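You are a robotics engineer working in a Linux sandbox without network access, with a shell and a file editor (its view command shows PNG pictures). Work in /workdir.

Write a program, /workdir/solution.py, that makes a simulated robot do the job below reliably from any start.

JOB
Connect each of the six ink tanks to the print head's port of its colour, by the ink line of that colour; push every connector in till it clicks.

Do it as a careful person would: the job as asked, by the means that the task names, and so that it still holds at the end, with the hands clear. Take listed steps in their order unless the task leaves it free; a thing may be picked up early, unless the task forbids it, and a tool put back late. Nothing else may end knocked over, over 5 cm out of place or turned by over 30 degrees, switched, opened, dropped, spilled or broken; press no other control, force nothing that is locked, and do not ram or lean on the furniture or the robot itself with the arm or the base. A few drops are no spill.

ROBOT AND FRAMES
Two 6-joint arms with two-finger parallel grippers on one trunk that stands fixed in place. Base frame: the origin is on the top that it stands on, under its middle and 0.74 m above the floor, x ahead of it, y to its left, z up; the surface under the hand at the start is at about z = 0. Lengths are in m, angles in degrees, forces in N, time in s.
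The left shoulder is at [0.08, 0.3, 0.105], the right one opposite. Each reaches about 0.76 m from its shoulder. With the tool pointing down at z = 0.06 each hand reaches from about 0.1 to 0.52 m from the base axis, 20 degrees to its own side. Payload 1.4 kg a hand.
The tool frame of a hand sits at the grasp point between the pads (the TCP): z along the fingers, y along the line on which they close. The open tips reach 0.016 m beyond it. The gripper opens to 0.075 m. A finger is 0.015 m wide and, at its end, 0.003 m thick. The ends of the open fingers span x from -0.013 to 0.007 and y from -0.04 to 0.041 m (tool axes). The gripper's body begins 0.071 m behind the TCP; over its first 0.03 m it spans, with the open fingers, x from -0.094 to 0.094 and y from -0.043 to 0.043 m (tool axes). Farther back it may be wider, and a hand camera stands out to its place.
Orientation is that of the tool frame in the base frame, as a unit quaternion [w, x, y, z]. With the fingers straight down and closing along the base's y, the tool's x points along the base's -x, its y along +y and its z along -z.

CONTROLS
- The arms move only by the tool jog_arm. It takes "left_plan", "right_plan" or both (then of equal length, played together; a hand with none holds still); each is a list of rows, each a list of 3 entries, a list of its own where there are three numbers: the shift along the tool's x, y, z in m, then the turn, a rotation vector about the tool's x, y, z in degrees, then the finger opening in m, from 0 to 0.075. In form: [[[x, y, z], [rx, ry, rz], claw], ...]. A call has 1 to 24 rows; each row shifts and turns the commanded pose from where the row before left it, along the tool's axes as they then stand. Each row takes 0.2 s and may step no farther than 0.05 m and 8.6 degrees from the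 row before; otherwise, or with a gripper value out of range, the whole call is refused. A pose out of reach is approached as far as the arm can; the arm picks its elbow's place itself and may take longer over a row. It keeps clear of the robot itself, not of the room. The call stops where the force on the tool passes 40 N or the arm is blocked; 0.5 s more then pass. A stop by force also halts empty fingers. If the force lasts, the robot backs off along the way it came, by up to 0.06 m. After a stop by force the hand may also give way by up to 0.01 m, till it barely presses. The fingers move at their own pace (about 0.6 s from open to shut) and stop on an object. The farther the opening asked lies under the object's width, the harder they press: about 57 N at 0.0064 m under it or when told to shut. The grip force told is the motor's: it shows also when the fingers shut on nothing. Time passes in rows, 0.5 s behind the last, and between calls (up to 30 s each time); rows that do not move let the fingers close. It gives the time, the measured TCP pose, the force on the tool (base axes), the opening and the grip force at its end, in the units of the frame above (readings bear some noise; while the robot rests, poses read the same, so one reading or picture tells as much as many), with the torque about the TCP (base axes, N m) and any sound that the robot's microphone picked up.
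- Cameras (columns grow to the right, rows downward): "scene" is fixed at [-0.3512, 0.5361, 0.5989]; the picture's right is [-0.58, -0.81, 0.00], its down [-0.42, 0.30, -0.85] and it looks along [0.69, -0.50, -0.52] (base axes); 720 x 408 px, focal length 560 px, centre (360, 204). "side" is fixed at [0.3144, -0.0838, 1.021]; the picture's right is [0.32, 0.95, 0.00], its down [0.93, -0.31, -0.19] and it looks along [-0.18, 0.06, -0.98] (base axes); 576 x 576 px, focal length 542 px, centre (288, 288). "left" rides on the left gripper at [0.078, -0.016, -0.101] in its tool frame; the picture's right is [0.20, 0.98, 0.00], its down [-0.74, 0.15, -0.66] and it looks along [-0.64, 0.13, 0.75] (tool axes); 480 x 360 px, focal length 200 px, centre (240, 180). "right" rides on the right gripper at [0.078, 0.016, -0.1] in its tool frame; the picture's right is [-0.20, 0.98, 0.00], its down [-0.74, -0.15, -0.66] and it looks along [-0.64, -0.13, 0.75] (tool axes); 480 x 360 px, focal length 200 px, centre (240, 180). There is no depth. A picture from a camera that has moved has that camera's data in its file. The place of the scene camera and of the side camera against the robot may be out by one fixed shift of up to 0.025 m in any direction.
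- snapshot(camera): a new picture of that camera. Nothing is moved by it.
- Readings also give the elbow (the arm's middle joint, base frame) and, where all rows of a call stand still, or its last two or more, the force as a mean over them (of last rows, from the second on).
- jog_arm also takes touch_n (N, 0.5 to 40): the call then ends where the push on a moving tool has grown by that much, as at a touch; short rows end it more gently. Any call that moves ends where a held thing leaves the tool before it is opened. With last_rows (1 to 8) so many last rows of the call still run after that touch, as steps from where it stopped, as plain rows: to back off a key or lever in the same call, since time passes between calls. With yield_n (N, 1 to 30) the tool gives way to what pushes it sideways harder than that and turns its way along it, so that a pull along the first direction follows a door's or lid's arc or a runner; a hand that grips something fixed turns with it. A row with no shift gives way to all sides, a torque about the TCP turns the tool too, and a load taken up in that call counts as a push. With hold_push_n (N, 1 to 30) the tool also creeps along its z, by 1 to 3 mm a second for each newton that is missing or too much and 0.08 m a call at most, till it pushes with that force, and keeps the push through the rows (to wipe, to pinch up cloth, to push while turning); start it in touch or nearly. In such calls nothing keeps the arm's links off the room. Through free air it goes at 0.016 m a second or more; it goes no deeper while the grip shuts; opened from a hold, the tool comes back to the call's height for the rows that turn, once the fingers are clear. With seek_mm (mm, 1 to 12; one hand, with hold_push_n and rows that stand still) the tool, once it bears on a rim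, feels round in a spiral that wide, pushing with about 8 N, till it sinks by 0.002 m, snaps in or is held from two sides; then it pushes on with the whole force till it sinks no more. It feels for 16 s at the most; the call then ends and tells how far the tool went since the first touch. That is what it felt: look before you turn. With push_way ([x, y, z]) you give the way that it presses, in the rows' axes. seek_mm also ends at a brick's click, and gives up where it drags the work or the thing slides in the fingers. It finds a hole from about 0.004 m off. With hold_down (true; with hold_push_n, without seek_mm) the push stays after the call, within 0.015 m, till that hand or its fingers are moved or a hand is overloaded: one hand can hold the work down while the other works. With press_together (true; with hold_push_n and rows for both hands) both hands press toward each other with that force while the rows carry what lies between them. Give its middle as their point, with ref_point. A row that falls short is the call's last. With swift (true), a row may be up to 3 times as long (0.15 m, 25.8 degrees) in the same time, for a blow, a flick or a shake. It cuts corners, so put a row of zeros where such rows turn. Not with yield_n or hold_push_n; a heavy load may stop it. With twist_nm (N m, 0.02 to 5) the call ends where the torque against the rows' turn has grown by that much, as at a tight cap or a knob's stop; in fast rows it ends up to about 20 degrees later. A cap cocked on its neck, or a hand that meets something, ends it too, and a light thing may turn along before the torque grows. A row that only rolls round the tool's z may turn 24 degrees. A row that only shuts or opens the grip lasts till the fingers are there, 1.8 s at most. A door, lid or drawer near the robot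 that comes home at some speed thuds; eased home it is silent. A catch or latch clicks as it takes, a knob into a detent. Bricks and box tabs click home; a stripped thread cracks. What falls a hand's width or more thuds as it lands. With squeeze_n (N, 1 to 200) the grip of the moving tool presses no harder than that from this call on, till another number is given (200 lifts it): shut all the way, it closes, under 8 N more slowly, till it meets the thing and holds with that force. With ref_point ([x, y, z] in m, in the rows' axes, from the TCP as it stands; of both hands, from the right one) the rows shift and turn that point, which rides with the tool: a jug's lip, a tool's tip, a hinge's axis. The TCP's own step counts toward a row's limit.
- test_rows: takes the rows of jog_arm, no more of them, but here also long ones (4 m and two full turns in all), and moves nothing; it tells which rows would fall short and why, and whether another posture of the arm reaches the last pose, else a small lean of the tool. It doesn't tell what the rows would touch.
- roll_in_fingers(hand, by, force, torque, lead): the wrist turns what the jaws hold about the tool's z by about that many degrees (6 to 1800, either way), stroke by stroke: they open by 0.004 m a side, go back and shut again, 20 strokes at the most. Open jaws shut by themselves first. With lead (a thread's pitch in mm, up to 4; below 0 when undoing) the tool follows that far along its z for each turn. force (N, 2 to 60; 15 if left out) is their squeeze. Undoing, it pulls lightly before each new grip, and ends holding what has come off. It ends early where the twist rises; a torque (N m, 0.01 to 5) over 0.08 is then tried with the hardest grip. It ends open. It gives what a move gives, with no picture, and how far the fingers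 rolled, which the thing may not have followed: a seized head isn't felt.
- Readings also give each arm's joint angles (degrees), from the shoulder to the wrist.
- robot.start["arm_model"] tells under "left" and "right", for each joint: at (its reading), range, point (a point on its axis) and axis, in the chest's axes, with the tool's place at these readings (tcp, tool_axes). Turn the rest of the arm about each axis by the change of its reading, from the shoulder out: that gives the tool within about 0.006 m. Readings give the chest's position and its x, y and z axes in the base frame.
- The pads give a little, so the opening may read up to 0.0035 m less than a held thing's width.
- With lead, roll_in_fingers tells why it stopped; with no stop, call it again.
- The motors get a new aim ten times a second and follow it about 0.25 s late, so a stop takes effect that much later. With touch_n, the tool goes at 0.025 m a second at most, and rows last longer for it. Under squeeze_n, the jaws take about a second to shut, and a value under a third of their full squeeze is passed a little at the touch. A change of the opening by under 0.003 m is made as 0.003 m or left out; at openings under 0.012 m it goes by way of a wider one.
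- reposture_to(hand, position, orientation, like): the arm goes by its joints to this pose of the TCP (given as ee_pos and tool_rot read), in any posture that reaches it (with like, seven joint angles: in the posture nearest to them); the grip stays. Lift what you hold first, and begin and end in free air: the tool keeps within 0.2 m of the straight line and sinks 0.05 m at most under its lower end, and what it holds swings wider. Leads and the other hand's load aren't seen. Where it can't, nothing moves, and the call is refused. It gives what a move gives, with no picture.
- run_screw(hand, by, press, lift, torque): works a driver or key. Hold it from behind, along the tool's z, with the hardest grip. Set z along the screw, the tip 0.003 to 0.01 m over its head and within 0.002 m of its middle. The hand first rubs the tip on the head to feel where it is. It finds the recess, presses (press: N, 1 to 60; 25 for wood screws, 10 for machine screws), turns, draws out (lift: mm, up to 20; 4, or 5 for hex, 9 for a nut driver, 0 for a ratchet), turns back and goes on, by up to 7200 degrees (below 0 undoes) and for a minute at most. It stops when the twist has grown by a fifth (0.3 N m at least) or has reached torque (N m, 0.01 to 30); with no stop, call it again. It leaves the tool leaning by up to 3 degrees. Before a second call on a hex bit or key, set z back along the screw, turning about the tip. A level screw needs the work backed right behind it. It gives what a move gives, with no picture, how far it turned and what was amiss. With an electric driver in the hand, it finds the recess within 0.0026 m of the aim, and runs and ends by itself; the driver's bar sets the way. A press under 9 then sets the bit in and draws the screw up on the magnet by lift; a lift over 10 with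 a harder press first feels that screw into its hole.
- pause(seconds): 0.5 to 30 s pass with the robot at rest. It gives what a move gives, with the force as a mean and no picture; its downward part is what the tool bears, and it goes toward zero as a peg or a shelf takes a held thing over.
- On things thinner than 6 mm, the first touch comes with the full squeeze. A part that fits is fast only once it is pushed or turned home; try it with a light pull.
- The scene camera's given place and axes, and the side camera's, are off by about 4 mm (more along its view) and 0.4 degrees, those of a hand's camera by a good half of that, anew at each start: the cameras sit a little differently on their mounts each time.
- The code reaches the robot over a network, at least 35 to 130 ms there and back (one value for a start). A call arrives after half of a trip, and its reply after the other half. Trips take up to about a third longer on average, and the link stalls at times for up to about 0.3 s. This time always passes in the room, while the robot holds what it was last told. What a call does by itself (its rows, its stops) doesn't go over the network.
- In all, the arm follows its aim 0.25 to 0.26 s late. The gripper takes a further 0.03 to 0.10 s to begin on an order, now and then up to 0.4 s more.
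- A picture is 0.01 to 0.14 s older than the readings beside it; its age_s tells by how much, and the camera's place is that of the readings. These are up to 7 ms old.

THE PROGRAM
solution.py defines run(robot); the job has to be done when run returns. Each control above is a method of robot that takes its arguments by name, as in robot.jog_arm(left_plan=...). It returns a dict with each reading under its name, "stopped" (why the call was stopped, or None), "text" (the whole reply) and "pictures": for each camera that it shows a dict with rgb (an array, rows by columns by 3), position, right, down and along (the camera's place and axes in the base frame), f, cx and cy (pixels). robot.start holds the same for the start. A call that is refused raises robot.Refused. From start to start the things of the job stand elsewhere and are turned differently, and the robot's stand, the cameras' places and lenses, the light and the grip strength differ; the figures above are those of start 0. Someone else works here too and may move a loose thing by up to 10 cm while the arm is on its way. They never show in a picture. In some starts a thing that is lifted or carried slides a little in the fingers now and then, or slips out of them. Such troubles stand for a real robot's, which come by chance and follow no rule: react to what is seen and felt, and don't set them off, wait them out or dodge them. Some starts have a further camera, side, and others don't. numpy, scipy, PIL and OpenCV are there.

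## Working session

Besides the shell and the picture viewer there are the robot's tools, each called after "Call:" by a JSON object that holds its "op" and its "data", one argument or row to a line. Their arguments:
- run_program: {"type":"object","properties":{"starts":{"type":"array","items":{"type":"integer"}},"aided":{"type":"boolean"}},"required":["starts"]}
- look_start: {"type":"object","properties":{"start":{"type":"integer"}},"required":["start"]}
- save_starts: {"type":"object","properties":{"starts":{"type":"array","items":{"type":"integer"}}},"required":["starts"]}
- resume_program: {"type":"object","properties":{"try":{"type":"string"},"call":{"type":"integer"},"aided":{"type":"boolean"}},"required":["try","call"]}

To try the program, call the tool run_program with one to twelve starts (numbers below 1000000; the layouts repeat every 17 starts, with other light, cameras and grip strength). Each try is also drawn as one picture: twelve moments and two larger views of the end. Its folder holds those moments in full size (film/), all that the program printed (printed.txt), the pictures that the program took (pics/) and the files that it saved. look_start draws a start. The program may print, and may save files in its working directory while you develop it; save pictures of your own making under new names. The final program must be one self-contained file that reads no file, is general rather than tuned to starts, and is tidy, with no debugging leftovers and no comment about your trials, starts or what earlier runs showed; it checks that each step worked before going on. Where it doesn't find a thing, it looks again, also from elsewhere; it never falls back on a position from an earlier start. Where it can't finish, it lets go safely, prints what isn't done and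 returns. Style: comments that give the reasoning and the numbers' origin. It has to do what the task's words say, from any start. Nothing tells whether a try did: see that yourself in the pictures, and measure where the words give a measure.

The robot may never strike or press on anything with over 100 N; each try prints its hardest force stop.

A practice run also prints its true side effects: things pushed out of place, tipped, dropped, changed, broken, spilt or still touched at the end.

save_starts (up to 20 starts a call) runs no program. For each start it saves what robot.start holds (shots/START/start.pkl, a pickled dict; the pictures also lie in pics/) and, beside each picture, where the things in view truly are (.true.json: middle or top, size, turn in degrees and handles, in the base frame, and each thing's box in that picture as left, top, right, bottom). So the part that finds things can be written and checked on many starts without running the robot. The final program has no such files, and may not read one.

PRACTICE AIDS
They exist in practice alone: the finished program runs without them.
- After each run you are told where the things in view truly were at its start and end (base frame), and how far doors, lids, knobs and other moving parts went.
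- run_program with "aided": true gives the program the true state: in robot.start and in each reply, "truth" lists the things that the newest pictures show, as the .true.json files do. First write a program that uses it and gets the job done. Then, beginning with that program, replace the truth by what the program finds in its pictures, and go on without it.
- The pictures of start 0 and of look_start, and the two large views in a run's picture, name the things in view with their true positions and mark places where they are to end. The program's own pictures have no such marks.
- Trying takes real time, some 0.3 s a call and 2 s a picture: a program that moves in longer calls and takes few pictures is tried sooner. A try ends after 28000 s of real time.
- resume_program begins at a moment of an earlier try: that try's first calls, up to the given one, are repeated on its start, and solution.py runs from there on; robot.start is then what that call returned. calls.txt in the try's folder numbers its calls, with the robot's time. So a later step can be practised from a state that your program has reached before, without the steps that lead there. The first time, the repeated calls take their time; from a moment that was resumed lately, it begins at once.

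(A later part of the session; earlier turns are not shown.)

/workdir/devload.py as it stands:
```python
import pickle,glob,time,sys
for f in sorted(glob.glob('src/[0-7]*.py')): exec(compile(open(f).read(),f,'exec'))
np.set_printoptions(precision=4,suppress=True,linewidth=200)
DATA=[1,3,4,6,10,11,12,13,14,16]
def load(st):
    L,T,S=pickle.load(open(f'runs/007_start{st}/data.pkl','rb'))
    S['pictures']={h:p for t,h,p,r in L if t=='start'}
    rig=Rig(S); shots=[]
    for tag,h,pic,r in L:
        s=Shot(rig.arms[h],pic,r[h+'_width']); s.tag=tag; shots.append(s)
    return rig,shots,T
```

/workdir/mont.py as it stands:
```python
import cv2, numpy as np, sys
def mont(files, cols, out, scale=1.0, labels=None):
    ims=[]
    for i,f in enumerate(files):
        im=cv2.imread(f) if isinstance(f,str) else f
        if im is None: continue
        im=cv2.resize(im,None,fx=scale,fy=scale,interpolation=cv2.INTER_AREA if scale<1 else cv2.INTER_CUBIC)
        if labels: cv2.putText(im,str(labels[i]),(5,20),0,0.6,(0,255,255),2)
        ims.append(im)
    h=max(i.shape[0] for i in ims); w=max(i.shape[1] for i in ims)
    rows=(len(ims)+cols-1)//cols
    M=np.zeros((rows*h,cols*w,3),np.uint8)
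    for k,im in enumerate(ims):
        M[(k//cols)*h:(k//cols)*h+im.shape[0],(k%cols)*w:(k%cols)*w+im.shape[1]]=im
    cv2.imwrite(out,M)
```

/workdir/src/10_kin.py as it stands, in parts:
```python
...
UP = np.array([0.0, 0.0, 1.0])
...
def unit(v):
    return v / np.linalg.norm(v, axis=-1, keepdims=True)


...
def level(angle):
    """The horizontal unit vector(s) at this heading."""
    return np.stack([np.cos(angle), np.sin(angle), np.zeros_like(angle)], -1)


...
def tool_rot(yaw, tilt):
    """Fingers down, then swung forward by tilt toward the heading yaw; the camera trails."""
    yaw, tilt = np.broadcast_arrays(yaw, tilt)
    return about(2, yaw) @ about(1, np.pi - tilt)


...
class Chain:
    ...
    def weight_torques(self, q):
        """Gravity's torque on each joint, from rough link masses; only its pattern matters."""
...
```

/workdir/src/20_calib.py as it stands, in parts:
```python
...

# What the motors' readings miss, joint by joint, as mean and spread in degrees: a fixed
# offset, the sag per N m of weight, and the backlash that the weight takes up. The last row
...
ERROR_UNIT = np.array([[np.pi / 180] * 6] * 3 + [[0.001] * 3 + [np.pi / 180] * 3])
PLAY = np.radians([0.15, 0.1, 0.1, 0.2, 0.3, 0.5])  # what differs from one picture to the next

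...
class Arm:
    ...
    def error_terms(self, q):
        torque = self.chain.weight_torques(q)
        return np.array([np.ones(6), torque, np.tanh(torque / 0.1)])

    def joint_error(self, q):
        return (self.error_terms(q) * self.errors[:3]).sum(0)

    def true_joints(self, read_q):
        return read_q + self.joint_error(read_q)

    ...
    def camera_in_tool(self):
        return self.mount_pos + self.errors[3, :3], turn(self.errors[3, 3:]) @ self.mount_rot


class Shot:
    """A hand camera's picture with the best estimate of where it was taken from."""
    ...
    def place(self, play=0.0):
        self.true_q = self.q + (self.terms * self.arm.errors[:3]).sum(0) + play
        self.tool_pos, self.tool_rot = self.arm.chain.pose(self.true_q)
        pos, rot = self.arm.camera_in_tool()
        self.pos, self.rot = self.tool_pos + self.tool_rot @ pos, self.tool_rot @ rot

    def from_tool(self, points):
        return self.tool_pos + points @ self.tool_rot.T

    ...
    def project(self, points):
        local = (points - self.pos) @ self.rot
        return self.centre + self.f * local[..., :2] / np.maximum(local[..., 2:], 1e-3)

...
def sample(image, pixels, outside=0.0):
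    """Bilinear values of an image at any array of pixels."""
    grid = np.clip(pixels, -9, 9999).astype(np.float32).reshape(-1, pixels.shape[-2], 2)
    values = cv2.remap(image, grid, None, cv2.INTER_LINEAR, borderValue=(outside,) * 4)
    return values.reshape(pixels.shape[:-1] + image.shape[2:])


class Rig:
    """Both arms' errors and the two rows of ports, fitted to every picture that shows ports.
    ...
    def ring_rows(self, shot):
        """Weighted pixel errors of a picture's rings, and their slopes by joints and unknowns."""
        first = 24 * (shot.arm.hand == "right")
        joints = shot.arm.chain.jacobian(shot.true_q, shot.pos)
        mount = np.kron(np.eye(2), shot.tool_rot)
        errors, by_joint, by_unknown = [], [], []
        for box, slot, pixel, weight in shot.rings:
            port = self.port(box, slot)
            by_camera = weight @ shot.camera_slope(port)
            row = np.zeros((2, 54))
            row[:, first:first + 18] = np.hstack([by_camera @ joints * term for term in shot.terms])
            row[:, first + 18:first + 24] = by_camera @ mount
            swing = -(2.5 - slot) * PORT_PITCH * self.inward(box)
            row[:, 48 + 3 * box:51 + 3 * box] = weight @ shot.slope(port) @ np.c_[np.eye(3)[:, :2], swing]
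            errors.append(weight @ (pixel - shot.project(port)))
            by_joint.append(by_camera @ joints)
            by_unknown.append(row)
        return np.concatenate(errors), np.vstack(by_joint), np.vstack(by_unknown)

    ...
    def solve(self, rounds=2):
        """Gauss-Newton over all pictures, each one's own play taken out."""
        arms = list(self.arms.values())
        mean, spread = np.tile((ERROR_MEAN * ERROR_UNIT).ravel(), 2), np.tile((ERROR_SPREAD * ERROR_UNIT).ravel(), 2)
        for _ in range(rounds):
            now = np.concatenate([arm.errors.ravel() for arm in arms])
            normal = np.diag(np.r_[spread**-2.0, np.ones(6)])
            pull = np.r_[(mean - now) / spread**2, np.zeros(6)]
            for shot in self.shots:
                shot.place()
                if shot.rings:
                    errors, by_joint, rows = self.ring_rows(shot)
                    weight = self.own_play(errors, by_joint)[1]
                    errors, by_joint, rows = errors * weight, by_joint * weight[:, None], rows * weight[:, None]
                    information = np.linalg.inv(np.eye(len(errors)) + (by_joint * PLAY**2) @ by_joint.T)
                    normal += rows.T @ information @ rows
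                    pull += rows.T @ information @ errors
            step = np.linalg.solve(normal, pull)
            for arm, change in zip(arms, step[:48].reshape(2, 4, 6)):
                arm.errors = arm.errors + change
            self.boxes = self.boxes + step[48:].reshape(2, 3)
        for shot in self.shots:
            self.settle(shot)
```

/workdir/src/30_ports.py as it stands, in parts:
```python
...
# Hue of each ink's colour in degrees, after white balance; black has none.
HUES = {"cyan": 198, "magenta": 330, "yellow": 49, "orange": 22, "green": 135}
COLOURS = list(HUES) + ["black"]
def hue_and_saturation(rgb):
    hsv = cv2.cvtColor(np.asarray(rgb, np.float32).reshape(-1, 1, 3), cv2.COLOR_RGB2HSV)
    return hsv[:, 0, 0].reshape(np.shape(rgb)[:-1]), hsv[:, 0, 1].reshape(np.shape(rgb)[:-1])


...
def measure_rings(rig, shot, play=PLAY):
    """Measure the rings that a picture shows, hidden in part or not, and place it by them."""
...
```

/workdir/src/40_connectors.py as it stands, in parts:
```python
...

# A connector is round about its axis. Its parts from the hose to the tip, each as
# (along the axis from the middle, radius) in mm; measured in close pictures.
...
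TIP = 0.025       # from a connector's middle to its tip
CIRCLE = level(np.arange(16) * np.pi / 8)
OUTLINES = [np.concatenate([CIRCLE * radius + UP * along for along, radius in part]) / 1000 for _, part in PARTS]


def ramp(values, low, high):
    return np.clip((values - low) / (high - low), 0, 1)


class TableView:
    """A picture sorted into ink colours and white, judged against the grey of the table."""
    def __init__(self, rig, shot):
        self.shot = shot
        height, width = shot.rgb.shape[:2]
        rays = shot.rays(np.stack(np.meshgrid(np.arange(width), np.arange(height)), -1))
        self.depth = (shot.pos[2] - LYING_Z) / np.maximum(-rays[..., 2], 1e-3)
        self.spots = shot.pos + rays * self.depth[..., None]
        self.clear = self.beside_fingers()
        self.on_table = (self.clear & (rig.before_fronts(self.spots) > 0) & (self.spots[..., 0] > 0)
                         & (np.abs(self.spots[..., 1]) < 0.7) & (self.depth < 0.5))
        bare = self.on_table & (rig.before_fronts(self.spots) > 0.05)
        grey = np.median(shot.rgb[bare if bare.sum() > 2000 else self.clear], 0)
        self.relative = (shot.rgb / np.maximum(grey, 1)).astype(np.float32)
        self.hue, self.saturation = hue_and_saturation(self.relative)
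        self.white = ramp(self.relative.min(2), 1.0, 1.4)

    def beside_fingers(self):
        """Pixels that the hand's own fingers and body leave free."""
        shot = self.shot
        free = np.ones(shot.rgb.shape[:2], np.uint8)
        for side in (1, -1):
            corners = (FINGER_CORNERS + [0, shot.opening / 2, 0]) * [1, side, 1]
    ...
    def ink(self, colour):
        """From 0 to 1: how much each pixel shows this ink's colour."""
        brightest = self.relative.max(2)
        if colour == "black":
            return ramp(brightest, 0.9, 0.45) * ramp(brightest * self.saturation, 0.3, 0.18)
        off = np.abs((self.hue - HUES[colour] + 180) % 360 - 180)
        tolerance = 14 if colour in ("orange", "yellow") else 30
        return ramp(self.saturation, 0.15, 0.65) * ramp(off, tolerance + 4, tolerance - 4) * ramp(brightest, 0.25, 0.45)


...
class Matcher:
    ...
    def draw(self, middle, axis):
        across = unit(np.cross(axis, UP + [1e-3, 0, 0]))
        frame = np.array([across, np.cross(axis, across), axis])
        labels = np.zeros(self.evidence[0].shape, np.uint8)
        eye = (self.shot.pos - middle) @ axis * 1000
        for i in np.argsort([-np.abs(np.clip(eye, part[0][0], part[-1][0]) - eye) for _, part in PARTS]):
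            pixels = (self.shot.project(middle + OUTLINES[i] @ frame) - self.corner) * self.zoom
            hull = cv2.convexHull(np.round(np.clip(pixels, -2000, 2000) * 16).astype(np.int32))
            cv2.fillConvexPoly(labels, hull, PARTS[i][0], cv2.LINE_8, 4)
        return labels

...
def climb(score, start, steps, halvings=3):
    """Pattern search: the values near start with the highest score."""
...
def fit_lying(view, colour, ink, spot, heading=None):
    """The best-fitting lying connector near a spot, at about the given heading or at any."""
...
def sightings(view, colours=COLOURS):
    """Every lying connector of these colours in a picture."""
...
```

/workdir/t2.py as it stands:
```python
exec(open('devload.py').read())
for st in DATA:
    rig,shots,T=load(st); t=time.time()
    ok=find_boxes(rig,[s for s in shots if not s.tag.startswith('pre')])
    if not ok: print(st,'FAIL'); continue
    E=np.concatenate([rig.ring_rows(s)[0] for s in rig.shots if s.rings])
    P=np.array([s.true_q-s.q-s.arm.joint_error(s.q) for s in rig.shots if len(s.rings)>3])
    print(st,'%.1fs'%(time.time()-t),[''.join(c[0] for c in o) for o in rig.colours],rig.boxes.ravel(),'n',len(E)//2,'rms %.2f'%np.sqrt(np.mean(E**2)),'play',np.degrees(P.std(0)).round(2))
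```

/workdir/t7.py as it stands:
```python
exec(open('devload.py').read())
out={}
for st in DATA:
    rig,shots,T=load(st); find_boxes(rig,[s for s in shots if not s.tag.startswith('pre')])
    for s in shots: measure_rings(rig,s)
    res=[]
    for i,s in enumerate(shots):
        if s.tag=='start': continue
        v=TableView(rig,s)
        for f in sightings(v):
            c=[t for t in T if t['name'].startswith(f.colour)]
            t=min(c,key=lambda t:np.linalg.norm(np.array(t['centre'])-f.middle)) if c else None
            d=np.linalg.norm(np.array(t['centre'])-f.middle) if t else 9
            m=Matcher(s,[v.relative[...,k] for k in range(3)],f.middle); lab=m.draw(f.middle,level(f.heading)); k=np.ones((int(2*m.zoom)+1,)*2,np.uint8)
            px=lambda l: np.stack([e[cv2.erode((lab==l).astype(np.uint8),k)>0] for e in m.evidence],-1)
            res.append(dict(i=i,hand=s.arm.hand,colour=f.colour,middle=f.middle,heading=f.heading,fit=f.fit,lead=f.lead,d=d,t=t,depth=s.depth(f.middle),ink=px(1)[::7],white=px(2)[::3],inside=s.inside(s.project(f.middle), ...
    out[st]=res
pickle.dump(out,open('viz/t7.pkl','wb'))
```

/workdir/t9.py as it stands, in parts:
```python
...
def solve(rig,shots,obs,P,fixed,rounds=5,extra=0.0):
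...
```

View /workdir/viz/a.png

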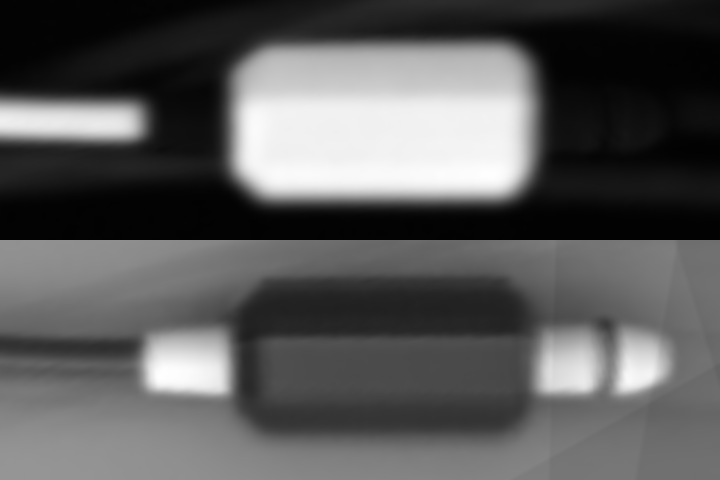

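```bash
cd /workdir && python3 - <<'E'
p='src/20_calib.py'; s=open(p).read()
a=s.index("# What the motors' readings miss"); b=s.index("PLAY = np.radians")
s=s[:a]+'''# What the motors' readings miss, joint by joint, as mean and spread in degrees: a fixed offset,
# and the give per N m of load. The last row is the camera's seat on its mount (mm, degrees).
ERROR_MEAN = np.array([[0.0] * 6, [0.06, 0.06, 0.06, 0.25, 0.25, 0.25], [0.0] * 6])
ERROR_SPREAD = np.array([[2.0] * 6, [0.01, 0.05, 0.1, 0.3, 0.4, 0.4], [3.0, 3.0, 3.0, 0.3, 0.3, 0.3]])
ERROR_UNIT = np.array([[np.pi / 180] * 6] * 2 + [[0.001] * 3 + [np.pi / 180] * 3])
'''+s[b:]
s=s.replace('''        torque = self.chain.weight_torques(q)
        return np.array([np.ones(6), torque, np.tanh(torque / 0.1)])''','''        return np.array([np.ones(6), self.chain.weight_torques(q)])''')
s=s.replace("self.errors[:3]","self.errors[:2]").replace("self.arm.errors[:3]","self.arm.errors[:2]").replace("self.errors[3, :3]","self.errors[2, :3]").replace("self.errors[3, 3:]","self.errors[2, 3:]")
s=s.replace('first = 24 * (shot','first = 18 * (shot').replace("np.zeros((2, 54))","np.zeros((2, 42))").replace("first:first + 18] = np.hstack","first:first + 12] = np.hstack").replace("first + 18:first + 24","first + 12:first + 18").replace("48 + 3 * box:51 + 3 * box","36 + 3 * box:39 + 3 * box")
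s=s.replace("step[:48].reshape(2, 4, 6)","step[:36].reshape(2, 3, 6)").replace("step[48:]","step[36:]")
open(p,'w').write(s)
p='src/30_ports.py'; s=open(p).read()
s=s.replace('"cyan": 198, "magenta": 330, "yellow": 49, "orange": 22, "green": 135','"cyan": 201, "magenta": 328, "yellow": 49, "orange": 20, "green": 136')
open(p,'w').write(s)
p='src/40_connectors.py'; s=open(p).read()
a=s.index("# A connector is round"); b=s.index("CIRCLE =")
s=s[:a]+'''# A connector is about round. Its parts from the hose to the tip, each as pairs of (place along
# the axis from the body's middle, radius) in mm; measured in close pictures.
INK, WHITE = 1, 2
PARTS = [(INK, [(-33, 2.0), (-24, 2.0)]), (WHITE, [(-24, 3.0), (-15, 3.4)]),
         (INK, [(-15, 5.0), (-12, 7.6), (13, 7.6), (15, 5.8)]), (WHITE, [(15, 3.4), (25, 3.4), (28.5, 1.8)])]
TIP, SPIGOT = 0.0285, 0.0135  # from the body's middle to the tip; the part that goes into a port
LYING_Z = 0.0075              # height of a lying connector's axis
'''+s[b:]
s=s.replace('''        self.relative = (shot.rgb / np.maximum(grey, 1)).astype(np.float32)
        self.hue, self.saturation = hue_and_saturation(self.relative)
        self.white = ramp(self.relative.min(2), 1.0, 1.4)
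''','''        relative = (shot.rgb / np.maximum(grey, 1)).astype(np.float32)
        self.hue, self.saturation = hue_and_saturation(relative)
        # The hand's soft shadow is divided out, by the bare table's brightness round each pixel.
        light = relative.mean(2)
        plain = ((self.saturation < 0.15) & (np.abs(light - 0.92) < 0.28) & self.clear).astype(np.float32)
        shade = (cv2.blur(light * plain, (41, 41)) + 0.02) / (cv2.blur(plain, (41, 41)) + 0.02)
        self.relative = relative / shade[..., None]
        self.white = ramp(self.relative.min(2), 1.0, 1.4)
''')
s=s.replace("ramp(brightest, 0.9, 0.45) *","ramp(brightest, 0.9, 0.55) *")
s=s.replace('''        return ramp(self.saturation, 0.15, 0.65) * ramp(off''','''        full = 0.5 if colour == "green" else 0.65
        return ramp(self.saturation, 0.12, full) * ramp(off''')
open(p,'w').write(s)
E
python3 t2.py | cut -c1-150
cat > t11.py <<'E'
import pickle
from mont import *
ims=[];lab=[]
for st in (1,3,6,13,16):
    L=pickle.load(open(f'runs/008_start{st}/shots.pkl','rb'))['shots']
    for l in L:
        if l['tag'] in('grip','lift','over','front','pushed'):
            ims.append(l['rgb'][115:205,195:285,::-1].copy()); lab.append(f"{st} {l['tag']}")
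mont(ims,5,'viz/a.png',3.6,lab)
E
python3 t11.py
```

```text
1 1.6s ['cmybog', 'mcbygo'] [ 0.4344  0.1719  0.016   0.4392 -0.158   0.0164] n 76 rms 0.30 play [0.02 0.02 0.01 0.02 0.04 0.15]
3 1.5s ['cmybog', 'mcbygo'] [ 0.4255  0.1766  0.029   0.4348 -0.1529  0.0276] n 82 rms 0.28 play [0.06 0.01 0.02 0.06 0.09 0.11]
4 1.6s ['cmybog', 'mcbygo'] [ 0.4539  0.1123 -0.0001  0.4538 -0.2176  0.0012] n 77 rms 0.27 play [0.02 0.01 0.01 0.04 0.07 0.08]
6 1.1s ['cmybog', 'mcbygo'] [ 0.4442  0.1223  0.0148  0.4497 -0.2076  0.018 ] n 70 rms 0.25 play [0.05 0.02 0.02 0.04 0.08 0.08]
10 1.1s ['cmybog', 'mcbygo'] [ 0.4303  0.0684  0.0125  0.4343 -0.2614  0.0145] n 75 rms 0.25 play [0.02 0.02 0.01 0.03 0.07 0.1 ]
11 1.5s ['cmybog', 'mcbygo'] [ 0.4525  0.2586 -0.0141  0.4476 -0.0712 -0.0159] n 74 rms 0.21 play [0.03 0.01 0.01 0.04 0.05 0.13]
12 1.6s ['cmybog', 'mcbygo'] [ 0.4369 -0.0277  0.0196  0.4427 -0.3573  0.0174] n 67 rms 0.31 play [0.04 0.03 0.03 0.06 0.11 0.11]
13 1.8s ['cmybog', 'mcbygo'] [ 0.4468  0.1512 -0.0266  0.4378 -0.1782 -0.0273] n 80 rms 0.26 play [0.03 0.01 0.01 0.04 0.05 0.12]
14 1.1s ['cmybog', 'mcbygo'] [ 0.4328  0.0599 -0.0165  0.427  -0.2697 -0.0178] n 77 rms 0.29 play [0.03 0.01 0.01 0.05 0.06 0.11]
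16 1.2s ['cmybog', 'mcbygo'] [ 0.4381  0.2105 -0.0179  0.4326 -0.1192 -0.0156] n 86 rms 0.24 play [0.02 0.01 0.01 0.02 0.05 0.11]
```

View /workdir/viz/a.png

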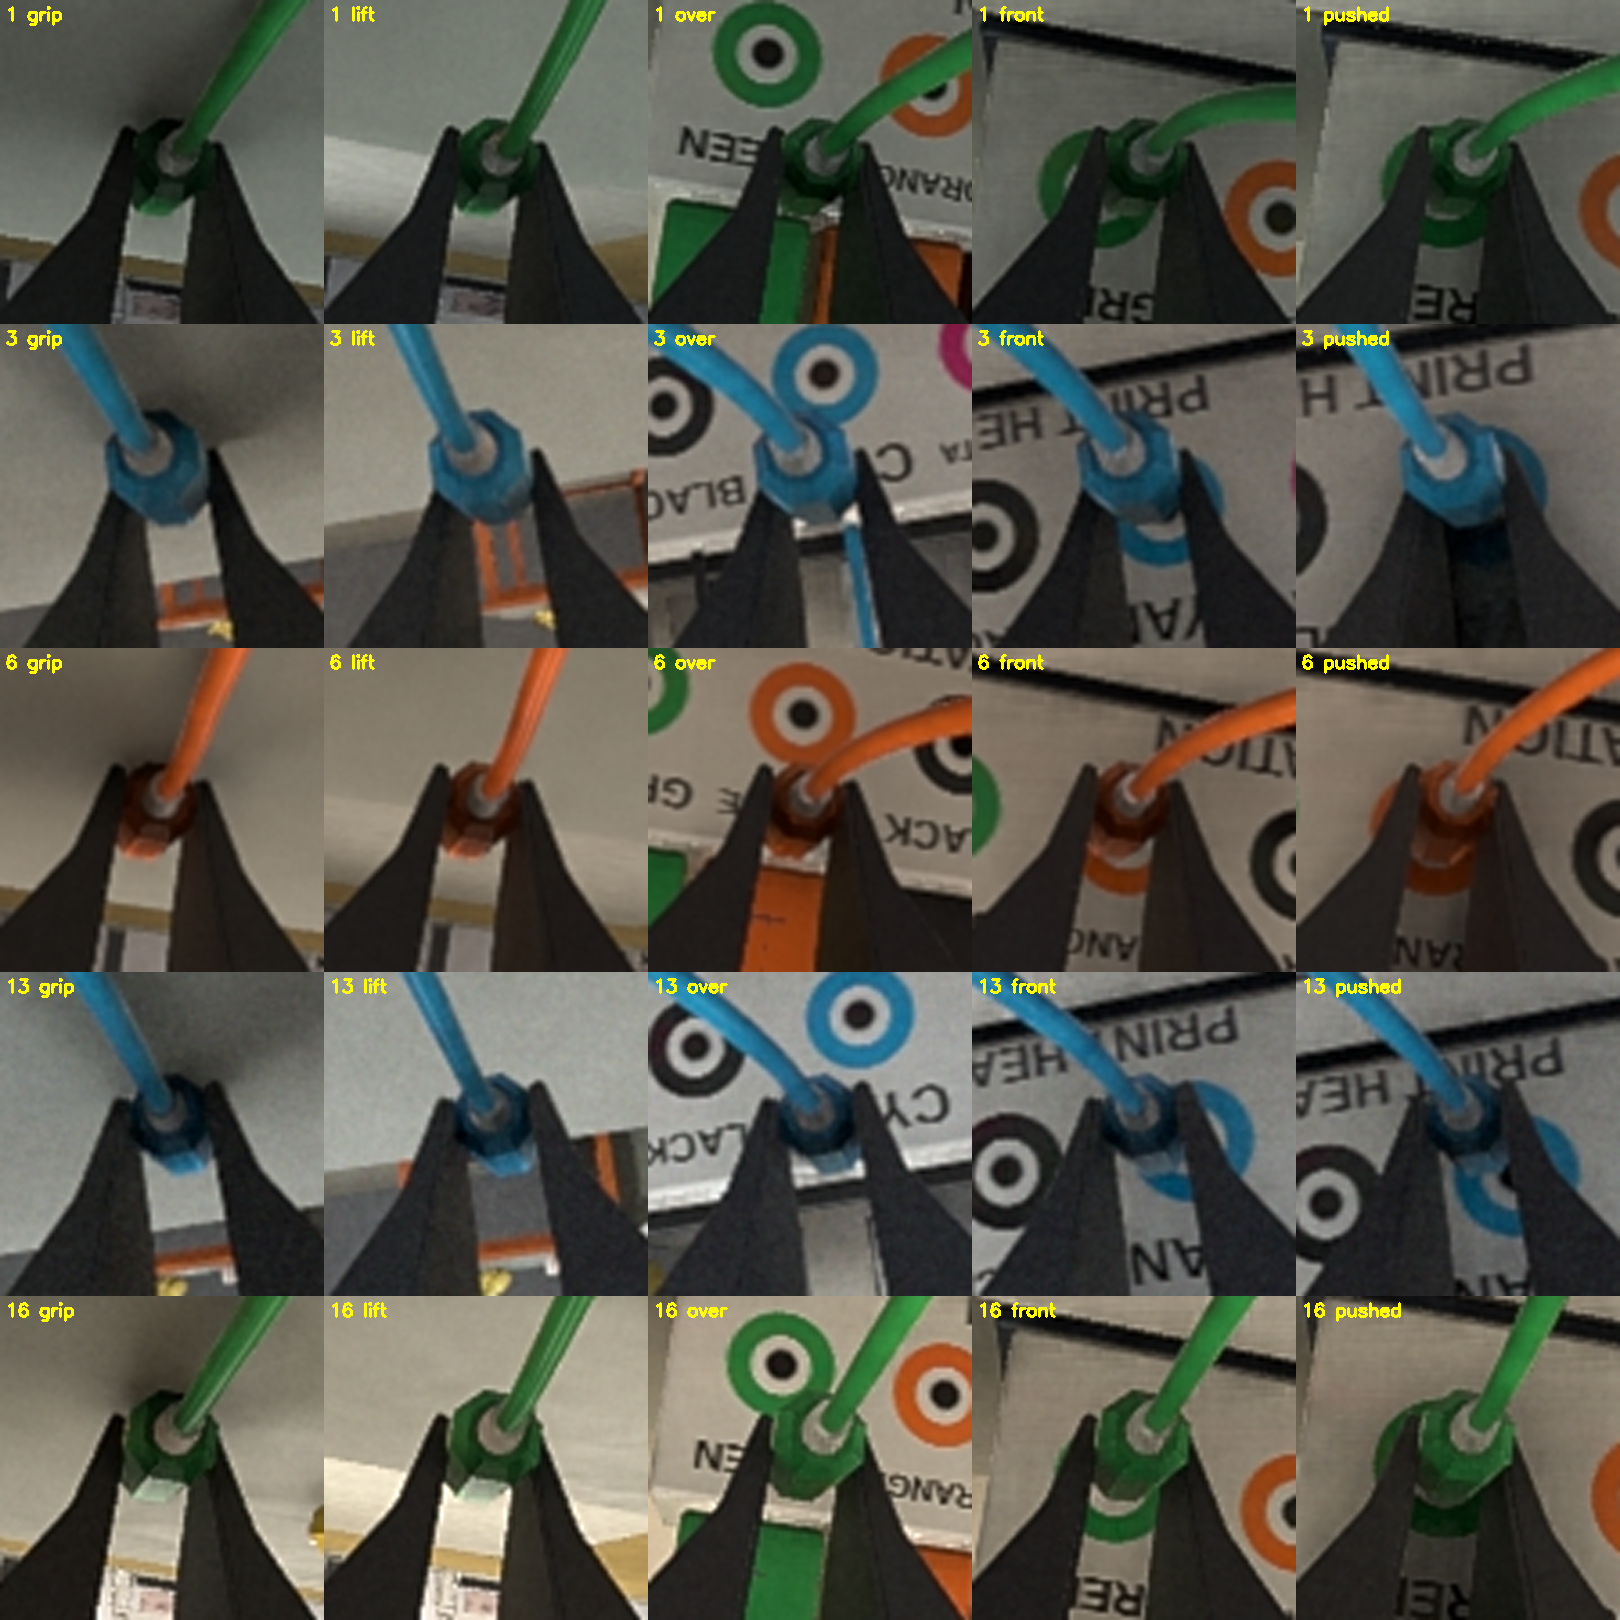

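```bash
cd /workdir && python3 - <<'E'
p='src/40_connectors.py'; s=open(p).read()
s=s.replace('''def ramp(values''','''def outline(shot, middle, axis, part):
    """The pixels of one part's rims; their hull is what the picture shows of it."""
    across = unit(np.cross(axis, UP + [1e-3, 0, 0]))
    return shot.project(middle + RIMS[part] @ np.array([across, np.cross(axis, across), axis]))


def ramp(values''').replace("OUTLINES = [","RIMS = [")
s=s.replace('''        across = unit(np.cross(axis, UP + [1e-3, 0, 0]))
        frame = np.array([across, np.cross(axis, across), axis])
        labels''','''        labels''').replace("(self.shot.project(middle + OUTLINES[i] @ frame) - self.corner)","(outline(self.shot, middle, axis, i) - self.corner)")
s+='''

COLLAR, BODY = 1, 2


def rim_points(pixels, count):
    """Evenly spaced points round the hull of some pixels, with their outward normals."""
    hull = cv2.convexHull(pixels.astype(np.float32))[:, 0]
    hull = np.vstack([hull, hull[:1]])
    way = np.r_[0, np.cumsum(np.linalg.norm(np.diff(hull, axis=0), axis=1))]
    places = np.linspace(0, way[-1], count, endpoint=False)
    points = np.stack([np.interp(places, way, hull[:, i]) for i in (0, 1)], -1)
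    along = unit(np.roll(points, -1, 0) - np.roll(points, 1, 0))
    return points, np.stack([along[:, 1], -along[:, 0]], -1)


def fit_held(shot, middle, axis, spread):
    """Refine a held connector's middle and axis (tool axes) by the edges of its collar and body.

    The camera sees it nearly from behind, often in deep shade, so this goes by contrasts and
    not by levels. spread says how far it may be off: sideways, up, along (m) and in pitch (rad).
    Also returns the collar's contrast, which is near 0 where there is none.
    """
    zoom = 3
    corner = np.round(shot.project(shot.from_tool(middle))).astype(int) - 45
    patch = cv2.getRectSubPix(shot.rgb, (91, 91), tuple(corner + 45.0)).astype(np.float32)
    patch = np.maximum(cv2.resize(patch, None, fx=zoom, fy=zoom, interpolation=cv2.INTER_CUBIC), 0) + 12
    layers = np.dstack([np.sqrt(patch.min(2) / 100), np.ptp(patch, axis=2) / patch.max(2)]).astype(np.float32)
    side = np.array([0.0, 1.0, 0.0])
    up = np.cross(axis, side)

    def pose(values):
        return middle + values[:3] @ [side, up, axis], axis * np.cos(values[3]) + up * np.sin(values[3])

    def steps(values, part, count, shifts):
        at, way = pose(values)
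        points, normals = rim_points(outline(shot, shot.from_tool(at), shot.tool_rot @ way, part), count)
        points = points + shifts[:, None] - corner + 0.5
        return sample(layers, (points + normals) * zoom - 0.5) - sample(layers, (points - normals) * zoom - 0.5)

    def contrasts(values, shifts=np.zeros((1, 2))):
        collar = np.tanh(-steps(values, COLLAR, 24, shifts)[..., 0] / 0.35).clip(0)
        body = steps(values, BODY, 64, shifts)
        return collar.mean(1), np.tanh(np.maximum(body[..., 0], -body[..., 1]) / 0.35).clip(0).mean(1)

    def belief(values):
        return -0.012 * ((values / spread) ** 2).sum(-1)

    grid = np.mgrid[-14:15, -14:15].reshape(2, -1).T * 0.0005
    trials = np.c_[grid, np.zeros((len(grid), 2))]
    shifts = shot.project(shot.from_tool(middle - 0.018 * axis + grid @ [side, up]))
    first = trials[np.argmax(sum(contrasts(np.zeros(4), shifts - shifts[len(grid) // 2])) + belief(trials))]
    # Each search step leaves the collar where it is in the picture, or moves it straight.
    toward = unit(middle - 0.018 * axis - shot.arm.camera_in_tool()[0]) @ np.array([side, up, axis]).T
    moves = [[0.0006, 0, 0, 0], [0, 0.0006, 0, 0], [*0.003 * toward, 0], [0, 0.018 * 0.04, 0, 0.04]]
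    best, _ = climb(lambda values: sum(contrasts(values))[0] + belief(values), first, moves)
    return *pose(best), contrasts(best)[0][0]
'''
open(p,'w').write(s)
E
cat >> devload.py <<'E'
def reload_run(d):
    d=pickle.load(open(d+'/shots.pkl','rb')); rig=Rig(d['start']); rig.boxes=d['boxes']; rig.colours=d['colours']; shots=[]
    for h,e in d['errors'].items(): rig.arms[h].errors=e if len(e)==3 else e[[0,1,3]]
    for l in d['shots']:
        s=Shot.__new__(Shot); s.__dict__.update(l); s.arm=rig.arms[l['hand']]; s.rings=[]; s.terms=s.arm.error_terms(s.q); s.true_q=s.arm.true_joints(s.q); shots.append(s)
    return rig,shots
def draw_conn(im,shot,middle,axis,scale,off=(0,0),parts=(1,2,3),col=(0,0,255)):
    for i in parts:
        px=(outline(shot,middle,axis,i)-off+0.5)*scale-0.5
        cv2.polylines(im,[cv2.convexHull(np.round(px*16).astype(np.int32))],True,col,1,cv2.LINE_AA,4)
E
cat > t12.py <<'E'
exec(open('devload.py').read())
from mont import mont
ims=[];lab=[]
for st in (1,3,6,13,16):
    rig,shots=reload_run(f'runs/008_start{st}')
    rig.shots=[s for s in shots if s.tag=='survey']; 
    for s in rig.shots: measure_rings(rig,s)
    rig.solve(3)
    for s in shots: s.place(); measure_rings(rig,s)
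    hov=[s for s in shots if s.tag=='hover'][0]; g=[s for s in shots if s.tag=='grip'][0]
    f=min(sightings(TableView(rig,hov)),key=lambda f:np.linalg.norm(f.middle-g.tool_pos))
    near=[s for s in shots if s.tag=='near'][0]; v=TableView(rig,near); f2=fit_lying(v,f.colour,v.ink(f.colour),f.middle,f.heading)
    m=g.tool_rot.T@(f.middle-g.tool_pos); m[1]=0; ax=g.tool_rot.T@level(f.heading); ax[1]=0; ax=unit(ax); up=np.cross(ax,[0,1,0])
    print(st,f.colour,f.middle,f2.middle,np.degrees([f.heading,f2.heading]).round(1),f.fit,f2.fit,'tcp s %.1f up %.1f'%(-m@ax*1e3,-m@up*1e3))
    for s in shots:
        if s.tag in('grip','lift','over','front','aligned'):
            t=time.time(); m2,a2,c=fit_held(s,m,ax,np.array([0.003,0.003,0.003,0.05])); F=np.array([[0,1,0],up,ax])
            print('   ',s.tag,(F@(m2-m)*1e3).round(1),'pitch %.1f'%np.degrees(a2@up),'tip',(F@(m2+TIP*a2-m-TIP*ax)*1e3).round(1),'c %.2f'%c)
            im=cv2.resize(s.rgb[115:205,195:285,::-1],None,fx=3.6,fy=3.6,interpolation=cv2.INTER_CUBIC); draw_conn(im,s,s.from_tool(m2),s.tool_rot@a2,3.6,(195,115),(1,2)); ims.append(im); lab.append(f'{st} {s.tag}')
mont(ims,5,'viz/a.png',1,lab)
E
python3 t12.py; (sed -i 's/^if __name__.*/if 0:/' t6.py; python3 t7.py; python3 - <<'E'
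exec(open('/workdir/devload.py').read())
out=pickle.load(open('viz/t7.pkl','rb'))
for c in COLOURS[:]:
    for good in (1,0):
        R=[r for st in out for r in out[st] if r['colour']==c and r['inside'] and ((r['d']<0.03)==good if c!='magenta' else good)]
        if R: print(c,good,len(R),'ink',np.percentile([r['fit'][0] for r in R],[0,5,50,95,100]).round(2),'white',np.percentile([r['fit'][1] for r in R],[0,5,50,95,100]).round(2),'lead',np.percentile([r['lead'] for r in R],[0,5,50]).round(2))
print('flipped',[(st,r['i'],r['colour'],r['lead'].round(2),r['fit'].round(2)) for st in out for r in out[st] if r['d']<0.03 and r['inside'] and r['fit'][1]>0.35 and np.sin(r['heading'])*(r['middle'][1]-np.mean([u['middle'][1] for u in out[st]]))<0 and abs(r['middle'][1]-np.mean([u['middle'][1] for u in out[st]]))>0.12])
P=np.concatenate([r['ink'] for st in out for r in out[st] if r['colour']=='magenta' and r['fit'][0]>0.7]); print(np.percentile(hue_and_saturation(P)[0],[2,50,98]))
E
)
```

```text
1 green [0.3157 0.4028 0.0075] [0.3145 0.4032 0.0075] [94.6 96.9] [0.8266 0.5878] [0.5896 0.076 ] tcp s -13.3 up 8.8
    grip [-0.3  0.2 -1.1] pitch -0.6 tip [-0.3 -0.1 -1.1] c 0.59
    lift [-0.4  0.1 -1.1] pitch -1.4 tip [-0.4 -0.6 -1.1] c 0.53
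    over [-0.3 -0.1 -0. ] pitch -1.1 tip [-0.3 -0.7 -0. ] c 0.54
    front [-0.4  0.2 -1.1] pitch -0.6 tip [-0.4 -0.1 -1.1] c 0.57
    aligned [-0.4 -0.4 -2.2] pitch -5.4 tip [-0.4 -3.1 -2.3] c 0.56
3 cyan [ 0.3042 -0.3442  0.0075] [ 0.3041 -0.3492  0.0075] [-85.4 -85.4] [0.892  0.5402] [0.7544 0.1911] tcp s 2.3 up 8.6
    grip [-1.9  1.8 -3.6] pitch -1.1 tip [-1.9  1.2 -3.6] c 0.57
    lift [-1.8  1.6 -3.2] pitch -1.7 tip [-1.8  0.7 -3.2] c 0.54
    over [-1.7  1.7 -3.2] pitch -1.1 tip [-1.7  1.1 -3.2] c 0.60
    front [-1.6  1.9 -3.9] pitch -1.1 tip [-1.6  1.4 -4. ] c 0.60
    aligned [-2.   2.  -3.2] pitch -0.6 tip [-2.   1.7 -3.2] c 0.63
6 orange [0.3497 0.3514 0.0075] [0.3498 0.3529 0.0075] [85.4 87.7] [0.9128 0.5939] [0.8195 0.0318] tcp s -16.0 up 9.4
    grip [-0.7  0.8  0.4] pitch 0.0 tip [-0.7  0.8  0.4] c 0.59
    lift [-0.6  0.6  0.7] pitch -0.6 tip [-0.6  0.4  0.7] c 0.54
    over [-0.9  0.8  0.4] pitch -0.3 tip [-0.9  0.7  0.4] c 0.52
    front [-1.1  0.9 -1.1] pitch -0.6 tip [-1.1  0.7 -1.1] c 0.57
    aligned [-0.7  3.4  0.7] pitch 2.3 tip [-0.7  4.5  0.7] c 0.57
13 cyan [ 0.3389 -0.3654  0.0075] [ 0.3382 -0.3675  0.0075] [-86.6 -86.6] [0.8403 0.4975] [0.6858 0.    ] tcp s -16.3 up 10.9
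    grip [-0.4  1.   0.7] pitch -1.1 tip [-0.4  0.4  0.7] c 0.50
    lift [-0.3  1.5 -0.7] pitch 0.3 tip [-0.3  1.6 -0.7] c 0.45
    over [-0.2  1.   0.4] pitch -0.6 tip [-0.2  0.7  0.4] c 0.49
    front [-0.   1.2 -1.4] pitch -1.1 tip [-0.   0.6 -1.5] c 0.53
    aligned [-0.2  1.2 -1.1] pitch -0.6 tip [-0.2  1.  -1.1] c 0.58
16 green [0.22   0.3541 0.0075] [0.22   0.3556 0.0075] [90. 90.] [0.785  0.6238] [0.5057 0.2334] tcp s -7.2 up 10.6
    grip [ 0.5  1.  -3.6] pitch -2.3 tip [ 0.5 -0.1 -3.6] c 0.70
    lift [ 0.6  1.4 -3.2] pitch -0.6 tip [ 0.6  1.1 -3.2] c 0.64
    over [ 0.5  1.3 -3.2] pitch -0.9 tip [ 0.5  0.9 -3.2] c 0.65
    front [ 0.7  0.9 -1.4] pitch -0.3 tip [ 0.7  0.8 -1.4] c 0.59
    aligned [ 0.6  1.  -1.8] pitch -0.6 tip [ 0.6  0.7 -1.8] c 0.60
cyan 1 158 ink [0.56 0.7  0.89 0.95 0.96] white [0.03 0.47 0.66 0.78 0.84] lead [0.01 0.04 0.09]
magenta 1 205 ink [0.55 0.77 0.87 0.93 0.96] white [0.   0.49 0.64 0.74 0.78] lead [0.02 0.05 0.09]
yellow 1 103 ink [0.59 0.71 0.92 0.96 0.99] white [0.12 0.31 0.61 0.77 0.82] lead [0.01 0.05 0.1 ]
orange 1 179 ink [0.66 0.76 0.91 0.96 0.97] white [0.06 0.52 0.67 0.78 0.8 ] lead [0.   0.06 0.09]
orange 0 2 ink [0.69 0.69 0.71 0.73 0.73] white [0. 0. 0. 0. 0.] lead [0.08 0.08 0.09]
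green 1 119 ink [0.45 0.63 0.86 0.92 0.95] white [0.28 0.44 0.68 0.77 0.83] lead [0.01 0.03 0.08]
black 1 168 ink [0.64 0.78 0.88 0.94 0.97] white [0.46 0.51 0.63 0.75 0.8 ] lead [0.03 0.06 0.09]
black 0 53 ink [0.42 0.49 0.75 0.99 1.  ] white [0.   0.   0.03 0.69 0.87] lead [0.   0.01 0.04]
flipped []
[  0.     331.168  336.3059]
```

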